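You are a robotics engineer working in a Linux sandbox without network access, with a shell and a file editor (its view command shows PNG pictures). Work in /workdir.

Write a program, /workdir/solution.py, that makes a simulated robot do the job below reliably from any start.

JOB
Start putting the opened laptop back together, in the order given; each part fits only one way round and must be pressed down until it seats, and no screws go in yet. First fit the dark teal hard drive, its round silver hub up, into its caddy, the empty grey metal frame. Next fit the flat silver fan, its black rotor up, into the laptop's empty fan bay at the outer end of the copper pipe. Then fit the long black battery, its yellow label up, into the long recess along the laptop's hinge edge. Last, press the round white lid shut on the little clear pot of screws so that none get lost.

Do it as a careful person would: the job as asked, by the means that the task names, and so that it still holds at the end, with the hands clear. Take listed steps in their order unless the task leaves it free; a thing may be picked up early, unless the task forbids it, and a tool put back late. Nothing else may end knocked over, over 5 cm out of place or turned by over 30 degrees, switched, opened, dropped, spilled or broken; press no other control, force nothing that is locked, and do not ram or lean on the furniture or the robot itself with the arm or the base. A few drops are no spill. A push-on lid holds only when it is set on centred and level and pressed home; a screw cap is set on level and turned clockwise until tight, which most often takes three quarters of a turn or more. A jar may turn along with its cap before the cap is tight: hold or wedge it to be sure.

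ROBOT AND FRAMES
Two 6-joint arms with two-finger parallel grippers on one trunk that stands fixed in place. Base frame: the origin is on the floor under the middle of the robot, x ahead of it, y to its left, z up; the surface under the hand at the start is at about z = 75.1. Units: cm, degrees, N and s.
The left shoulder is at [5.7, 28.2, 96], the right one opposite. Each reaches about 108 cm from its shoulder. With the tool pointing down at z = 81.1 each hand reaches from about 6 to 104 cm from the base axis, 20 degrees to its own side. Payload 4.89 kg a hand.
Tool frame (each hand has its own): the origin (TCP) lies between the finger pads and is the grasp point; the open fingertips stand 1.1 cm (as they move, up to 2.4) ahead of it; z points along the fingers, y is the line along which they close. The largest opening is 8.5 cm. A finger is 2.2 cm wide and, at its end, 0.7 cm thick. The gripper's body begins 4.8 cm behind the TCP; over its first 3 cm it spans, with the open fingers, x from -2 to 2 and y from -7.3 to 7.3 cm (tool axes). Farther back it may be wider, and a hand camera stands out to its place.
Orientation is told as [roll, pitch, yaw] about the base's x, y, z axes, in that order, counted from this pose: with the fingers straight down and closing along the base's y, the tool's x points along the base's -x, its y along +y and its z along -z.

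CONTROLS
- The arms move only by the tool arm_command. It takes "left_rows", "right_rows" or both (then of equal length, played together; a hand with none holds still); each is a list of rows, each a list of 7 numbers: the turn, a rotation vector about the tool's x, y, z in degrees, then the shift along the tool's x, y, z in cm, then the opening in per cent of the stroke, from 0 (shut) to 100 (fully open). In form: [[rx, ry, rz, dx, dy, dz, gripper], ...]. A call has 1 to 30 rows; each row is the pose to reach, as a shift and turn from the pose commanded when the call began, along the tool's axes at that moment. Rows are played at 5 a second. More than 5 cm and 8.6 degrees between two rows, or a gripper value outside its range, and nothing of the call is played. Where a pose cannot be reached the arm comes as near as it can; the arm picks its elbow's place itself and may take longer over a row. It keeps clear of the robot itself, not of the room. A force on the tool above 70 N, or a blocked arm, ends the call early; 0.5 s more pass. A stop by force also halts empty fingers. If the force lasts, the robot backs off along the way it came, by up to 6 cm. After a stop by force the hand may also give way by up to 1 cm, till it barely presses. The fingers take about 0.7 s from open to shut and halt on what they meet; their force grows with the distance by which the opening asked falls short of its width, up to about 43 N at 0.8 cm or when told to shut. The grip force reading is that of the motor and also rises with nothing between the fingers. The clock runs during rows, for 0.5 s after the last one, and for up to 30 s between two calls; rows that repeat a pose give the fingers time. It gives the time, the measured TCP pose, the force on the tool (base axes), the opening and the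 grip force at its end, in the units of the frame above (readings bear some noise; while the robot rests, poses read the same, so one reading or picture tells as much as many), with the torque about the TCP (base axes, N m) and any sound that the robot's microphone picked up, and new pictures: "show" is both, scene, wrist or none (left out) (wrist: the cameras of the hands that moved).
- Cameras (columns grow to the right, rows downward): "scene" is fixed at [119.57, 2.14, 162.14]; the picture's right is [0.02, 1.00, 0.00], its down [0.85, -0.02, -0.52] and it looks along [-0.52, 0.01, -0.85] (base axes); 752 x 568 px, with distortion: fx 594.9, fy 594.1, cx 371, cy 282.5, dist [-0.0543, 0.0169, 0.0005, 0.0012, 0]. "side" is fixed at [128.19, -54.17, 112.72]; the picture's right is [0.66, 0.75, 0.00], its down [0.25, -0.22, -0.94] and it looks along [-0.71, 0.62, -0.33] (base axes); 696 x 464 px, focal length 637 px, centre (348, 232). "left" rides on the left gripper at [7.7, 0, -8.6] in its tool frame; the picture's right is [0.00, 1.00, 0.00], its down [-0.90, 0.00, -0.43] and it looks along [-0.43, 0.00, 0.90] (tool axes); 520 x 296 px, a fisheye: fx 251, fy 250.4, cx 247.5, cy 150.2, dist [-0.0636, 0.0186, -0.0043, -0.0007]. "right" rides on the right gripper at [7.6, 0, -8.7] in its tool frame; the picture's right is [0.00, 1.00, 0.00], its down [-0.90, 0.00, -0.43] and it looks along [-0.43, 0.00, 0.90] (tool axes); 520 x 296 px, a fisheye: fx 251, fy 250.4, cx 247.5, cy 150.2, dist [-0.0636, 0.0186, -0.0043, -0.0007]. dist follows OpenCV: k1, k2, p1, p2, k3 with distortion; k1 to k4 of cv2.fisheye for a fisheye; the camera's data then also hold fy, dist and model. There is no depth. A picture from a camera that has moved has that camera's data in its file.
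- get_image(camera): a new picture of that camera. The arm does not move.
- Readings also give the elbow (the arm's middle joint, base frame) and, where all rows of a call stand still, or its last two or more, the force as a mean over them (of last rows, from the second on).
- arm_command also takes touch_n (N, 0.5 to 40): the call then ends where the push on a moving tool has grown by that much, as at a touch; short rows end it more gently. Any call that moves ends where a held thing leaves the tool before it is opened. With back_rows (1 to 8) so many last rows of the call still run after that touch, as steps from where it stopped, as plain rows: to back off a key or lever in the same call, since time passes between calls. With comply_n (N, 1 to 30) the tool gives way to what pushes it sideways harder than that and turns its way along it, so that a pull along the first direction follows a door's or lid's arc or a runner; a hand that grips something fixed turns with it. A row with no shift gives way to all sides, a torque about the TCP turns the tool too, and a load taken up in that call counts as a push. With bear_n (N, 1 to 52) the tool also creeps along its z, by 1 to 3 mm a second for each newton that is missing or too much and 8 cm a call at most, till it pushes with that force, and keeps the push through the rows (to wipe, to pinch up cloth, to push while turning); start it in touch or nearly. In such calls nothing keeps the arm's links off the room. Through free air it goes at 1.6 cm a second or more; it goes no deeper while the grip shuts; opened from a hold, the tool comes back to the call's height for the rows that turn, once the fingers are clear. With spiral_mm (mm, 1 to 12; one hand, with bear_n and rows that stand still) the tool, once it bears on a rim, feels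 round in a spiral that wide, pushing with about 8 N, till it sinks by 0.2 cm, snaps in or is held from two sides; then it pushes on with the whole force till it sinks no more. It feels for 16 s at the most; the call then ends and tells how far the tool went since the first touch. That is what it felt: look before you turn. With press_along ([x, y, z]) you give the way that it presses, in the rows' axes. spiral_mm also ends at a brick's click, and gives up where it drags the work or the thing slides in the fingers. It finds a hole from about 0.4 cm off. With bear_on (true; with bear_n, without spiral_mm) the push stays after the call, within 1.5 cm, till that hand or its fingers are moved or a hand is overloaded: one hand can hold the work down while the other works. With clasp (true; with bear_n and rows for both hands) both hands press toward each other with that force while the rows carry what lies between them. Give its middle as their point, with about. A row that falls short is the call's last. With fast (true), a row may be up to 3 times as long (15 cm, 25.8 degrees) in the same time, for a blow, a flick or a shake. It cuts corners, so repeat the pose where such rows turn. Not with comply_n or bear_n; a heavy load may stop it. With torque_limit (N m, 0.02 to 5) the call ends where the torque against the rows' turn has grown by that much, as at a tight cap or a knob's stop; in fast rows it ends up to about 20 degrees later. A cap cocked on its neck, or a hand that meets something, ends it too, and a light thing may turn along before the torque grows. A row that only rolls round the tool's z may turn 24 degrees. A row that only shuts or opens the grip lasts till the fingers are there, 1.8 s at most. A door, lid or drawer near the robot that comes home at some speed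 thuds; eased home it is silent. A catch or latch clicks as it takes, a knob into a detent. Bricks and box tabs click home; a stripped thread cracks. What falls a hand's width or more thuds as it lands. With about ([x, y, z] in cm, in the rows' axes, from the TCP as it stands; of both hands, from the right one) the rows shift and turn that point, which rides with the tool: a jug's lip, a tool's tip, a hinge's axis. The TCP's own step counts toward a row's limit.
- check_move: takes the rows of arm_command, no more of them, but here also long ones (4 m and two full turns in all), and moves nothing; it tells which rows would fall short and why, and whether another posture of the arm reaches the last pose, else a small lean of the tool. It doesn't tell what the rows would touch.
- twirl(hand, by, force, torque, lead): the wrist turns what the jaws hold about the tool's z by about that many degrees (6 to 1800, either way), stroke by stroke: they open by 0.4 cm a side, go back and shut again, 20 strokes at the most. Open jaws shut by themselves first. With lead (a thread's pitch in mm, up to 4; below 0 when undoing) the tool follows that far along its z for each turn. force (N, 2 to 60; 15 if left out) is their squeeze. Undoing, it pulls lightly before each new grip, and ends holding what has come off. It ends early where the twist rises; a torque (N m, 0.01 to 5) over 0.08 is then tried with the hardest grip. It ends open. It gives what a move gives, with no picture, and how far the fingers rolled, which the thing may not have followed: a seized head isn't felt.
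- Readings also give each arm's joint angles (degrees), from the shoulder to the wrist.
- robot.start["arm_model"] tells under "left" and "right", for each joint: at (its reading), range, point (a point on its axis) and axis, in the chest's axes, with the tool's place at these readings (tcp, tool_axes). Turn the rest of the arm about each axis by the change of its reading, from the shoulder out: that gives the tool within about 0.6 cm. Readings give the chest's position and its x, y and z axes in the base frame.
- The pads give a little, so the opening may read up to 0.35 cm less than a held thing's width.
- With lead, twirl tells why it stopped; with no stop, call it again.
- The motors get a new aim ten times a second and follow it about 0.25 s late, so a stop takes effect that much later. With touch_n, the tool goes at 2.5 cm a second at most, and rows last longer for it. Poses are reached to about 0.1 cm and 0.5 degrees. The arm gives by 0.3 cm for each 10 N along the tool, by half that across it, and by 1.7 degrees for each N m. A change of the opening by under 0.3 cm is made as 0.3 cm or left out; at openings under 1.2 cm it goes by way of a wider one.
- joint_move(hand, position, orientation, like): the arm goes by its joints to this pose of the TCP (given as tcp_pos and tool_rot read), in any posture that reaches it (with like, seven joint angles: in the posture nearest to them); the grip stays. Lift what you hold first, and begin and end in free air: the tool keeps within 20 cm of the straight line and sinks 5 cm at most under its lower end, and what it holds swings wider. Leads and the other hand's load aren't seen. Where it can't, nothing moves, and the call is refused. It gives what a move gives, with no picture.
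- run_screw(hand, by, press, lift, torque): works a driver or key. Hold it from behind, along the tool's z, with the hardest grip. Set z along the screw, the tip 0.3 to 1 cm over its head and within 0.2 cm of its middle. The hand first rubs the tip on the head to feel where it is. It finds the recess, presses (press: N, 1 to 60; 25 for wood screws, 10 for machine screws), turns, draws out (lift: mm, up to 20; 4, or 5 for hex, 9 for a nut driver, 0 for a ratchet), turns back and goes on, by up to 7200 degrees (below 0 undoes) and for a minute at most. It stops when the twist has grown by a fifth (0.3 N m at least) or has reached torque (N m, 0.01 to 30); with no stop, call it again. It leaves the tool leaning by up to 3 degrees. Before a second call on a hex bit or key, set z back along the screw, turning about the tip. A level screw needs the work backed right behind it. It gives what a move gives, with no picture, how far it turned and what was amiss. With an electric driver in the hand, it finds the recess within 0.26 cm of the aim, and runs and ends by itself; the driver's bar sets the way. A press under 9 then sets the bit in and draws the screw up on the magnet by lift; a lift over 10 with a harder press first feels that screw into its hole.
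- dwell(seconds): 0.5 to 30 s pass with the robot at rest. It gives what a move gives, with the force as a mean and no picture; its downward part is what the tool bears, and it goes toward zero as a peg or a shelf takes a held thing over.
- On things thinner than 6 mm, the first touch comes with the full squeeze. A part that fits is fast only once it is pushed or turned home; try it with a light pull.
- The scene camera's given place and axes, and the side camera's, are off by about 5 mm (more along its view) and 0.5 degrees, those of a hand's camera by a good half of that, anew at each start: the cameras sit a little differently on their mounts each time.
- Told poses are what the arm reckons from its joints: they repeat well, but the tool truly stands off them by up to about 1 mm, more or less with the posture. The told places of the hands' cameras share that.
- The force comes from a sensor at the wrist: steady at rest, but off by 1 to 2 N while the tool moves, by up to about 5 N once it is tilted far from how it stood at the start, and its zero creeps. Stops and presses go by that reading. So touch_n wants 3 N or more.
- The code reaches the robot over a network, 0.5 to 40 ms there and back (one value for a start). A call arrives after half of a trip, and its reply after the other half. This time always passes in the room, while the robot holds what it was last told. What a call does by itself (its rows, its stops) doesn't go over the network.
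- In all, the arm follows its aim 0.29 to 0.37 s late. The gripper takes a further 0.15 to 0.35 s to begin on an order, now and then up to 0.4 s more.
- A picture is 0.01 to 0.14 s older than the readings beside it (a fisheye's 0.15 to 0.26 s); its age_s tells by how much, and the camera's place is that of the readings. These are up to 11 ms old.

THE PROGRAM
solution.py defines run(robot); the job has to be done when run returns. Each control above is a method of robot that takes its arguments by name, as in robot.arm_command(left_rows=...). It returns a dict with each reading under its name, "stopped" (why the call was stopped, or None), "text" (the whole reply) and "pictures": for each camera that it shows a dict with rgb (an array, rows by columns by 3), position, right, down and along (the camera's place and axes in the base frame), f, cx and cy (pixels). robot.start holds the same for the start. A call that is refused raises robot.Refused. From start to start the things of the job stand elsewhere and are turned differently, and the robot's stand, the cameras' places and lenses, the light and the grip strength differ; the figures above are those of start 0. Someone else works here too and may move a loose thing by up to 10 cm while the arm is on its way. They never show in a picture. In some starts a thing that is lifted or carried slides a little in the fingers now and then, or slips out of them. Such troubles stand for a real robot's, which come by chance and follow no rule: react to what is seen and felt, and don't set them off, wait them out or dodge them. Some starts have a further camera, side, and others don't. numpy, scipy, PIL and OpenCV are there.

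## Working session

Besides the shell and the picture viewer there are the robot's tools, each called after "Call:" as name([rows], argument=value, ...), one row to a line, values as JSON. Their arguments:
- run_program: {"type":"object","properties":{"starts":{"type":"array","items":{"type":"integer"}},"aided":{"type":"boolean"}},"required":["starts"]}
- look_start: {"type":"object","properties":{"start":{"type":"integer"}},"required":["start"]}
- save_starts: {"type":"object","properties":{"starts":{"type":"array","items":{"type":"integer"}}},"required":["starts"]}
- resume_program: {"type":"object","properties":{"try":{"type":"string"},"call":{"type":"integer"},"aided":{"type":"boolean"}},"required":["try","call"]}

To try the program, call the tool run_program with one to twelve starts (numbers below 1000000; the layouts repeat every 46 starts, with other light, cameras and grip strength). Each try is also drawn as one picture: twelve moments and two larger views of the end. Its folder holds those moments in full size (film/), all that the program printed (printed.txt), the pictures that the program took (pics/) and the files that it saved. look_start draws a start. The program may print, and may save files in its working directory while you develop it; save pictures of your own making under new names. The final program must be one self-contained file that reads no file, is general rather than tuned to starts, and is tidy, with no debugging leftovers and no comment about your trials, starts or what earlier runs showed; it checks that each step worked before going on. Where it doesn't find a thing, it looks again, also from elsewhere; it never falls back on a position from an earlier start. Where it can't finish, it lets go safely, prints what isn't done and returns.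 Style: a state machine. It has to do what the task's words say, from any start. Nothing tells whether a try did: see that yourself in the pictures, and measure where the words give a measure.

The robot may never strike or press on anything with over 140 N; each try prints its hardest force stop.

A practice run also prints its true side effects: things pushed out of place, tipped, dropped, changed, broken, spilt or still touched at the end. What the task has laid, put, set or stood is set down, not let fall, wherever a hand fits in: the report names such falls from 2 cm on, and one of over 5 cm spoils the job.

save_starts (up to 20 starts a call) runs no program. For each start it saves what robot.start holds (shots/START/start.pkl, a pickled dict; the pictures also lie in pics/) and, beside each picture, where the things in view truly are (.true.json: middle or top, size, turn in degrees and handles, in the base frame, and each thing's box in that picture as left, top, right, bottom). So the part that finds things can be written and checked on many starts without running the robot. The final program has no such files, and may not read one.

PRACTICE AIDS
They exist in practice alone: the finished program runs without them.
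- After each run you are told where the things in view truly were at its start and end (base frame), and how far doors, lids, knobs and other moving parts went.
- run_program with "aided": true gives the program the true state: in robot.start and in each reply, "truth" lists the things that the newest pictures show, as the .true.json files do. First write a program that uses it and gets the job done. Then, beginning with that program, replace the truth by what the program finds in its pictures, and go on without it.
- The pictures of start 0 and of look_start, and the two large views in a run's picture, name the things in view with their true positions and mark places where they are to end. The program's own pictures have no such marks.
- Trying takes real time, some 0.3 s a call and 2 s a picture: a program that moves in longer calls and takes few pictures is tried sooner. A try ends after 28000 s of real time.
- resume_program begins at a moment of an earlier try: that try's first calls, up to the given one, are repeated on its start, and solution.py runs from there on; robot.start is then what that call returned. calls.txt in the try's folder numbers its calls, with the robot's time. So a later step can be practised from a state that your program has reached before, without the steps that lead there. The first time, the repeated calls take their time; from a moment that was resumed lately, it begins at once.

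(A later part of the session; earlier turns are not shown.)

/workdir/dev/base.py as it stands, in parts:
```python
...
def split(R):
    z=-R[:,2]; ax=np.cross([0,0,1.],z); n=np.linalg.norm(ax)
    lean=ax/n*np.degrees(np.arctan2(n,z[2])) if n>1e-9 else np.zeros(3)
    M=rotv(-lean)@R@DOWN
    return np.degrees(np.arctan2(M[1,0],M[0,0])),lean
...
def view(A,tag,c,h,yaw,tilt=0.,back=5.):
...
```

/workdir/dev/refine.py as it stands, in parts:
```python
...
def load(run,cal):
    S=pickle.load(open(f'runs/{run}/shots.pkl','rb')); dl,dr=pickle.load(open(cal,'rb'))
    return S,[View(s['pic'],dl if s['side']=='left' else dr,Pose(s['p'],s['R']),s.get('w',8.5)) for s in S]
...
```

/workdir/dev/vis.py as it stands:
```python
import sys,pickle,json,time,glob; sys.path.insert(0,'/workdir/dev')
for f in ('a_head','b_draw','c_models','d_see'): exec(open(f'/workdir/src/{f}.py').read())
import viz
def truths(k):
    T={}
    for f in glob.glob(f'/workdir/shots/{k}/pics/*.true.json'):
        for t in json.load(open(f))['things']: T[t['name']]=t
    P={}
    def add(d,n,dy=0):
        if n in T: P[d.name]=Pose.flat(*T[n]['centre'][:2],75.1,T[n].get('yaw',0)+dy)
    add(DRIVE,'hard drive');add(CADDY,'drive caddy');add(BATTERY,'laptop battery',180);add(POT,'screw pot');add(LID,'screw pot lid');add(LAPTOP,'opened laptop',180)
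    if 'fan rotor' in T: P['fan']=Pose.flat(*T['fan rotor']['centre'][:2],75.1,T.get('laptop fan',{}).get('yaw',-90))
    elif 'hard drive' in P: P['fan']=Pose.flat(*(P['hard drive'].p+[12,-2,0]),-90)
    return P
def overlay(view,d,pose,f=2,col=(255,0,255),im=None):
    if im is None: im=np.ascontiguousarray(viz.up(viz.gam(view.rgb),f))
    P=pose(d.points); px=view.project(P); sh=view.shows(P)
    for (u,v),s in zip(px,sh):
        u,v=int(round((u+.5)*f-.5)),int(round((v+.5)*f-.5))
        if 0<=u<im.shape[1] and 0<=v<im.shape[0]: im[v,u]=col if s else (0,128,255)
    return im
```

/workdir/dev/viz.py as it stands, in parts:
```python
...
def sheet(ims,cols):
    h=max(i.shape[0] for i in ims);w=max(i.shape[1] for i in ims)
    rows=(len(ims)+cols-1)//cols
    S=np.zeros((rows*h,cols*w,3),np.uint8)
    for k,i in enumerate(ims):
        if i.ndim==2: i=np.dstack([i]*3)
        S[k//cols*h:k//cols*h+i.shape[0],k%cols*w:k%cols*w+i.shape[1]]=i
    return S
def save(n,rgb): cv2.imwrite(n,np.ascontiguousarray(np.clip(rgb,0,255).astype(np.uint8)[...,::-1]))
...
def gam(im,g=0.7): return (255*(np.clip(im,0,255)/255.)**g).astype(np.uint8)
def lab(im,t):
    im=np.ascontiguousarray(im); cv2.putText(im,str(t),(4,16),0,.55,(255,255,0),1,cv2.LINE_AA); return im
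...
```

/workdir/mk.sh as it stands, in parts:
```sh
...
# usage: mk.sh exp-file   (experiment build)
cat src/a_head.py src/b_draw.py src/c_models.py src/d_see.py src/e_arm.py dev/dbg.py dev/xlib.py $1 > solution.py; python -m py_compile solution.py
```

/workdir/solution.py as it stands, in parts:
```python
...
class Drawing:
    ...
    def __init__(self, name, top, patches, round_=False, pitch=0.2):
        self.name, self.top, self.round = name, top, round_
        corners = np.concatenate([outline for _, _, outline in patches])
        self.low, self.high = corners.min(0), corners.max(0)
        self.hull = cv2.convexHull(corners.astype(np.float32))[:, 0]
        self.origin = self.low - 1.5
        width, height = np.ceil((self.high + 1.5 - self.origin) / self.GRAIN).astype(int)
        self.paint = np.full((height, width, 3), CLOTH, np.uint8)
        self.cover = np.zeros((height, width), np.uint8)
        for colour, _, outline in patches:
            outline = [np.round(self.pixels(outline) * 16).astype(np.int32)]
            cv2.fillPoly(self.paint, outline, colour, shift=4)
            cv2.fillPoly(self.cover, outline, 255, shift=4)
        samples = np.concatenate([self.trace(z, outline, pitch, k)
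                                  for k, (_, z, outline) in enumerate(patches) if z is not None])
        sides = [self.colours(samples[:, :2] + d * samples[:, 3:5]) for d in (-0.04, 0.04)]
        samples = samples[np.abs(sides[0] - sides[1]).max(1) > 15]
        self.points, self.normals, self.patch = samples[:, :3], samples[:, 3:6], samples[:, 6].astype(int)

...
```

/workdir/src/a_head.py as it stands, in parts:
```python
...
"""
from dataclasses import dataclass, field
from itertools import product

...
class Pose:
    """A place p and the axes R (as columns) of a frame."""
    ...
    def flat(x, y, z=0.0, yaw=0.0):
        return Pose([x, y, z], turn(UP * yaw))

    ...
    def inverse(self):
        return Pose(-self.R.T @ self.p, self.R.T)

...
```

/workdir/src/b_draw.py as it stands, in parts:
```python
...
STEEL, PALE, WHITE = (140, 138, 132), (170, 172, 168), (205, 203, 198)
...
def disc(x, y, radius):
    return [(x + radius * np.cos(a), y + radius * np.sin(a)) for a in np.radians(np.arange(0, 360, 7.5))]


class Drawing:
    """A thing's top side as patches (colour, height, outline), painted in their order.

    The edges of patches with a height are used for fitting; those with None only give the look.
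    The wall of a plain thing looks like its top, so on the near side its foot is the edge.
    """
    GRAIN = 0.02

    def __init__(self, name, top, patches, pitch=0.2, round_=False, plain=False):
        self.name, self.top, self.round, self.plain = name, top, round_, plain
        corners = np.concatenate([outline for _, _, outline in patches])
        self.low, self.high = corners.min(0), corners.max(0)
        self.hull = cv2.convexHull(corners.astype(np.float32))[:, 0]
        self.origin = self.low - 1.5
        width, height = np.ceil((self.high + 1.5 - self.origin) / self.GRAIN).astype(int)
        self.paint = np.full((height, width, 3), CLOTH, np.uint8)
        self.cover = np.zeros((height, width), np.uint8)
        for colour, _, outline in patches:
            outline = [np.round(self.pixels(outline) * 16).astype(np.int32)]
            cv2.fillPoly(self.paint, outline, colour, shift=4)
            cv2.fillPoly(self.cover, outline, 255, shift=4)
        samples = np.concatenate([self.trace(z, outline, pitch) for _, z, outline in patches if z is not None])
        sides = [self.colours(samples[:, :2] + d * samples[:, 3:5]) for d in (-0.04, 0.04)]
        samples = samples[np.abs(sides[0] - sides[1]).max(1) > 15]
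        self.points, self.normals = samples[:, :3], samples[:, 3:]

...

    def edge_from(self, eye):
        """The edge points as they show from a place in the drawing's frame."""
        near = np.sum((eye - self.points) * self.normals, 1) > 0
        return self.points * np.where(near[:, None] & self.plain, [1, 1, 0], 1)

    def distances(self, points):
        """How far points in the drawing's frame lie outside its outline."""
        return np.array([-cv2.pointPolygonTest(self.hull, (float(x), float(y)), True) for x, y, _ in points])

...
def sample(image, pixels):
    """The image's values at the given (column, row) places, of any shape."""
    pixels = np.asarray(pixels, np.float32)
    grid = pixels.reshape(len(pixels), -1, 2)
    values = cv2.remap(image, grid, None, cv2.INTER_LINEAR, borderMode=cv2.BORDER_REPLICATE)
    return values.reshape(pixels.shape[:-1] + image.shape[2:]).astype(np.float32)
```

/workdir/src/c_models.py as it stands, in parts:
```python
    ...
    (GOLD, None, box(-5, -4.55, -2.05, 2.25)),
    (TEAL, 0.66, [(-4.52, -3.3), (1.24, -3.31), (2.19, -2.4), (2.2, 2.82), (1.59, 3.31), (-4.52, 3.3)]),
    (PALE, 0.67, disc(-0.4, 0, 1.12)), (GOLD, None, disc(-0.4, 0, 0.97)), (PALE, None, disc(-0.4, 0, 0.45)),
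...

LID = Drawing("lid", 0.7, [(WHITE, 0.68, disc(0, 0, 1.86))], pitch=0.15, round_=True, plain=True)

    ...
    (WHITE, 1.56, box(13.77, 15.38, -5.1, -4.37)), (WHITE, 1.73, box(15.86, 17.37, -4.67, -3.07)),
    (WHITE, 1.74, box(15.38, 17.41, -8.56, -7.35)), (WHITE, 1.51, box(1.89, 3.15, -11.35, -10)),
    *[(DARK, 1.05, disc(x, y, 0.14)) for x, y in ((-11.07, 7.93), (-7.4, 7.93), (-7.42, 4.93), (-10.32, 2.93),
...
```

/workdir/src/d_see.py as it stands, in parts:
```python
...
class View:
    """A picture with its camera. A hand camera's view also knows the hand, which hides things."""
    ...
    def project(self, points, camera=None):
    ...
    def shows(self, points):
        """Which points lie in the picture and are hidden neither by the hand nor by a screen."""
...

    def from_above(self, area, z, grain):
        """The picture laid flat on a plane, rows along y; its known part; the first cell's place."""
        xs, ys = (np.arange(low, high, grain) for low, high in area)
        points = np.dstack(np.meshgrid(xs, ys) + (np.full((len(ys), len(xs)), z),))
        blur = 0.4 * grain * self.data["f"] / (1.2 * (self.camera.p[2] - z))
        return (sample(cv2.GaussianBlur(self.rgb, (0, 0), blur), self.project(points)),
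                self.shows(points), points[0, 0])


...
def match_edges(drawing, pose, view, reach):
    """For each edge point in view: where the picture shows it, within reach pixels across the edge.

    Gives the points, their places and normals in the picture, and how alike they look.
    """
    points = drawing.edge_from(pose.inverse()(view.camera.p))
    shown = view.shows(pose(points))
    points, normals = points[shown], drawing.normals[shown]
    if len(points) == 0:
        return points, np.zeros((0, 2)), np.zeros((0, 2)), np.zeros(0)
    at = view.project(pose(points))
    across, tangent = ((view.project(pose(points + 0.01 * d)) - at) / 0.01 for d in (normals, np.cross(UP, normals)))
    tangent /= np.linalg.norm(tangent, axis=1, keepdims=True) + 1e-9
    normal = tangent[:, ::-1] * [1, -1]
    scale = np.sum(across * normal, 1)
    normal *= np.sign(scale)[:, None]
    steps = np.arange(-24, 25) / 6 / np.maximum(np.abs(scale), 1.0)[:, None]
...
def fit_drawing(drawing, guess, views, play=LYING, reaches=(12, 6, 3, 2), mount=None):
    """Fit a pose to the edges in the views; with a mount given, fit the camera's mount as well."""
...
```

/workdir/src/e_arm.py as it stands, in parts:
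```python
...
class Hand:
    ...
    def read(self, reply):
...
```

View /workdir/tmp/a.png

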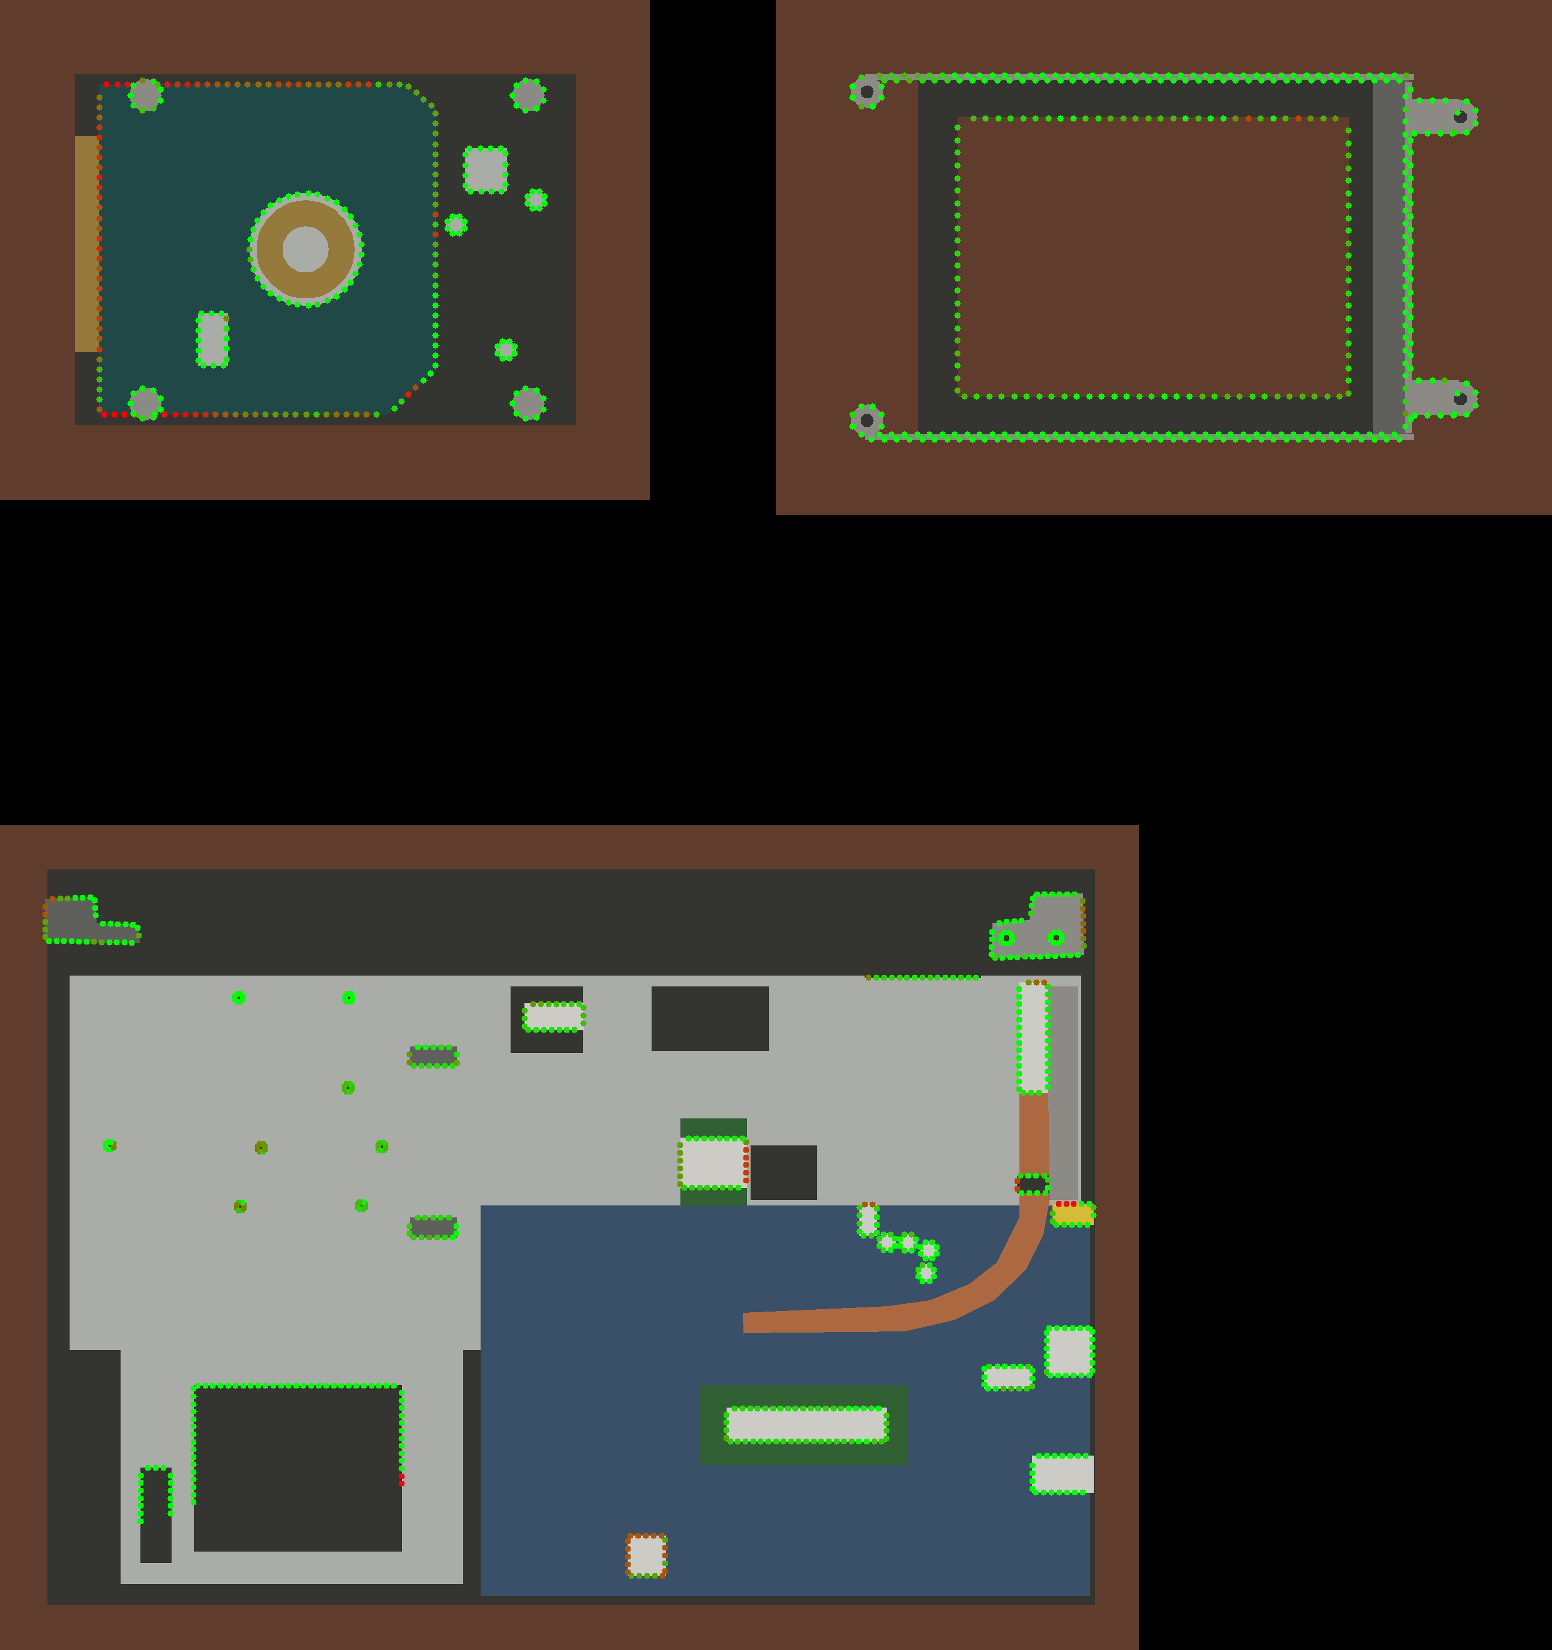

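```bash
cd /workdir && sed -i 's/(TEAL, 0.66, /(TEAL, None, /; s/(WHITE, 1.51, box(1.89/(WHITE, None, box(1.89/' src/c_models.py && cat > tmp/t.py <<'EOF'
exec(open('/workdir/dev/show.py').read().split("if __name__")[0])
S=pickle.load(open('runs/007_start8/shots.pkl','rb')); dl,dr=pickle.load(open('tmp/cal8.pkl','rb'))
ims=[]
for i in (52,53,54):
    v=View(S[i]['pic'],dr,Pose(S[i]['p'],S[i]['R']),8.5); s=fit_drawing(LID,Pose.flat(52,-18,75.1),[v])
    u,w=v.project(s.pose.p).astype(int); ims.append(viz.up(v.rgb[w-50:w+50,u-50:u+50].astype(np.uint8),4))
S=pickle.load(open('runs/008_start8/shots.pkl','rb'))
for i,s in enumerate(S):
    if s['side']=='right': print(i,s['tag'],s['p'],s['w'])
for i in [i for i,s in enumerate(S) if s['side']=='right'][:7]:
    if i in (14,15): continue
    ims.append(viz.lab(viz.up(S[i]['pic']['rgb'][90:290,150:350],2),i))
viz.save('tmp/a.png',viz.sheet(ims,4))
EOF
python tmp/t.py; grep -n "lid\|pot\|snap" runs/008_start8/printed.txt | cut -c1-200 | tail -20;  tail -22 runs/008_start8/printed.txt | grep -v truth | cut -c1-170
```

```text
12 above [55.33 -8.97 80.2 ] 3.68
13 tr [55.33 -8.98 79.25] 3.68
14 tr [55.35 -8.97 79.23] 3.68
15 tr [55.38 -8.97 79.13] 3.68
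16 tr [55.52 -8.9  79.11] 3.68
17 tr [55.39 -8.97 82.16] 4.64
18 tr [55.12 -9.07 80.74] 0.0
59:    truth screw pot lid [55.3, -9.0, 77.2] -70.0 0 [76.8, 77.5]
60:    truth screw pot [55.4, -9.0, 76.1] -90.0 0 [75.0, 77.2]
62:    truth screw pot lid [55.4, -9.0, 77.1] -70.0 0 [76.8, 77.5]
63:    truth screw pot [55.4, -9.0, 76.1] -90.0 0 [75.0, 77.2]
64:bear15    t156 [55.38 -8.97 79.13] [0. 0. 0.] [-0.3, -0.2, 109.9] F [ 0.2  0.9 14. ] M [-0.13  0.04  0.05] w 3.68 44.0  heard: snap stops so far: 1, the hardest at 92 N
65:    truth screw pot lid [55.4, -9.0, 77.0] -70.0 0 [76.7, 77.4]
66:    truth screw pot [55.4, -9.0, 76.1] -90.0 0 [75.0, 77.1]
68:    truth screw pot lid [55.5, -8.9, 77.0] -70.0 0 [76.6, 77.4]
69:    truth screw pot [55.5, -8.9, 76.1] -90.0 0 [75.0, 77.1]
71:    truth screw pot lid [55.5, -8.9, 77.1] -70.0 0 [76.7, 77.5]
72:    truth screw pot [55.5, -8.9, 76.1] -90.0 0 [75.1, 77.2]
79:    truth screw pot lid [55.5, -8.9, 77.1] -70.0 0 [76.7, 77.4]
80:    truth screw pot [55.5, -8.9, 76.1] -90.0 0 [75.1, 77.2]
bear5     t154 [55.35 -8.97 79.23] [0. 0. 0.] [-0.1, -0.2, 109.9] F [0.  0.9 4.7] M [-0.15  0.02  0.03] w 3.68 44.4  stops so far: 1, the hardest at 92 N
bear15    t156 [55.38 -8.97 79.13] [0. 0. 0.] [-0.3, -0.2, 109.9] F [ 0.2  0.9 14. ] M [-0.13  0.04  0.05] w 3.68 44.0  heard: snap stops so far: 1, the hardest at 92 N
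bear25    t159 [55.52 -8.9  79.11] [0. 0. 0.] [-0.3, -0.2, 109.9] F [-1.7  0.3 25.7] M [-0.18  0.11  0.04] w 3.68 44.8  stops so far: 1, the hardest at 92 N
open      t163 [55.47 -8.9  79.17] [-0.05  0.   -0.04] [-0.4, -0.1, 109.9] F [-0.2  0.7  0.2] M [-0.11 -0.02  0.05] w 4.64 0.2  stops so far: 1, the hardest at 92 N
ptouch    t169 [55.12 -9.1  79.84] [0. 0. 0.] [0.1, 0.1, 109.8] F [-0.3  0.7  1.1] M [-0.09 -0.05  0.03] w 0.0 44.0 STOP stops so far: 1, the hardest at 92 N
bear5     t172 [55.16 -9.07 79.81] [0. 0. 0.] [0.0, 0.1, 109.8] F [-0.4  0.6  5.1] M [-0.1  -0.02  0.03] w 0.0 43.5  stops so far: 1, the hardest at 92 N
bear15    t175 [55.19 -9.05 79.78] [0. 0. 0.] [-0.2, 0.1, 109.8] F [-0.3  0.8 14.4] M [-0.07 -0.01  0.03] w 0.0 43.6  stops so far: 1, the hardest at 92 N
bear30    t177 [55.34 -9.01 79.75] [0. 0. 0.] [-0.5, 0.0, 109.9] F [-0.3  0.9 27.7] M [-0.08 -0.01  0.03] w 0.0 44.0  stops so far: 1, the hardest at 92 N
bear45    t180 [55.43 -8.94 79.7 ] [0. 0. 0.] [-0.8, 0.1, 109.8] F [-1.3 -1.  45.8] M [-0.08  0.04  0.03] w 0.0 44.1  stops so far: 1, the hardest at 92 N
off       t182 [55.12 -9.07 80.74] [-0.31 -0.13 -1.96] [0.1, 0.1, 109.8] F [0.1 0.6 0. ] M [-0.1   0.01  0.02] w 0.0 44.0  stops so far: 1, the hardest at 92 N
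```

View /workdir/tmp/a.png

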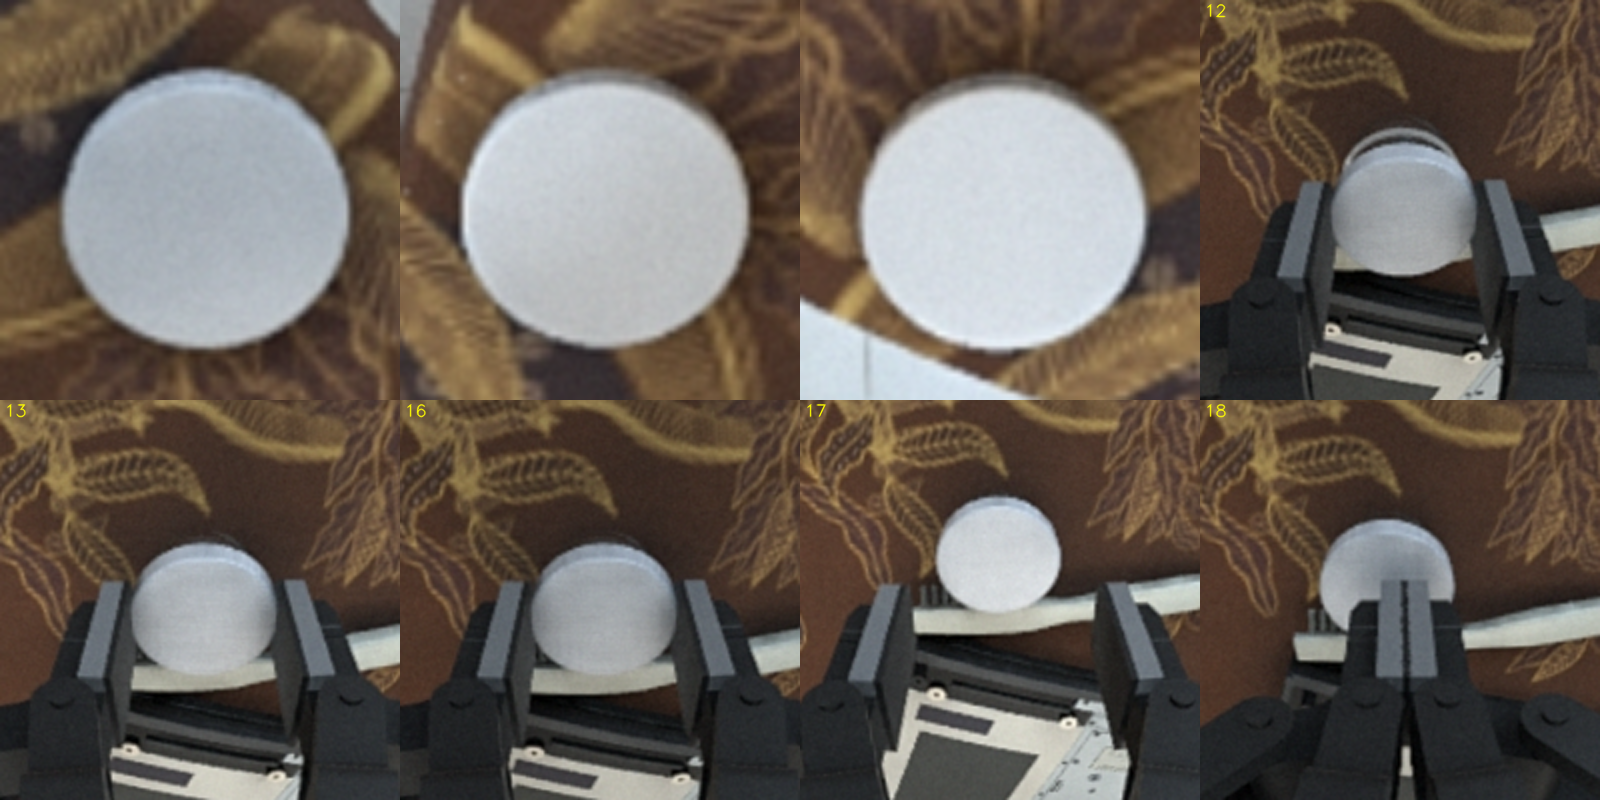

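```bash
cd /workdir && python - <<'EOF'
s=open('src/b_draw.py').read()
s=s.replace('''    The wall of a plain thing looks like its top, so on the near side its foot is the edge.
''','')
s=s.replace(", round_=False, plain=False):",", round_=False):").replace("self.round, self.plain = name, top, round_, plain","self.round = name, top, round_")
a=s.index("    def edge_from"); b=s.index("    def distances")
s=s[:a]+s[b:]
open('src/b_draw.py','w').write(s)
s=open('src/c_models.py').read()
s=s.replace("[(WHITE, 0.68, disc(0, 0, 1.86))], pitch=0.15, round_=True, plain=True)","[(WHITE, z, disc(0, 0, 1.86)) for z in (0.0, 0.68)], pitch=0.15, round_=True)")
open('src/c_models.py','w').write(s)
s=open('src/d_see.py').read()
s=s.replace('''    points = drawing.edge_from(pose.inverse()(view.camera.p))
    shown = view.shows(pose(points))
    points, normals = points[shown], drawing.normals[shown]
''','''    facing = np.sum((pose.inverse()(view.camera.p) - drawing.points) * drawing.normals, 1) > 1.0
    shown = view.shows(pose(drawing.points)) & (facing | (drawing.points[:, 2] > 0))
    points, normals = drawing.points[shown], drawing.normals[shown]
''')
s=s.replace('''    def from_above(''','''    @cached_property
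    def cloth(self):
        """1 where the picture shows the tablecloth, which is reddish and has little blue."""
        red, green, blue = np.moveaxis(np.log(cv2.GaussianBlur(self.rgb, (0, 0), 2.0) + 4.0), -1, 0)
        redness = red - green
        brown = redness > np.percentile(redness, 75)
        return ((redness > 0.2 * np.median(redness[brown])) & (blue < np.median(blue[brown]) + 0.75)).astype(np.float32)

    def bareness(self, points):
        """The share of the points that show bare cloth."""
        return float(np.mean(sample(self.cloth, self.project(points)) * self.shows(points)))

    def from_above(''')
open('src/d_see.py','w').write(s)
s=open('src/a_head.py').read()
s=s.replace("from dataclasses import dataclass, field\n","from collections import Counter\nfrom dataclasses import dataclass\nfrom functools import cached_property\n")
open('src/a_head.py','w').write(s)
EOF
cat > tmp/t.py <<'EOF'
exec(open('/workdir/dev/vis.py').read())
ims=[]
for k in (0,3,6,9,12,18,21,24,27,30,33,42):
    S=pickle.load(open(f'shots/{k}/start.pkl','rb')); v=View(S['pictures']['left' if k%2 else 'right'])
    im=viz.gam(v.rgb); m=v.cloth==0; im[m]=im[m]*.5+np.array([0,127,0]); ims.append(viz.lab(im,k))
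viz.save('tmp/a.png',viz.sheet(ims,3))
EOF
python tmp/t.py
```

```text
(no output)
```

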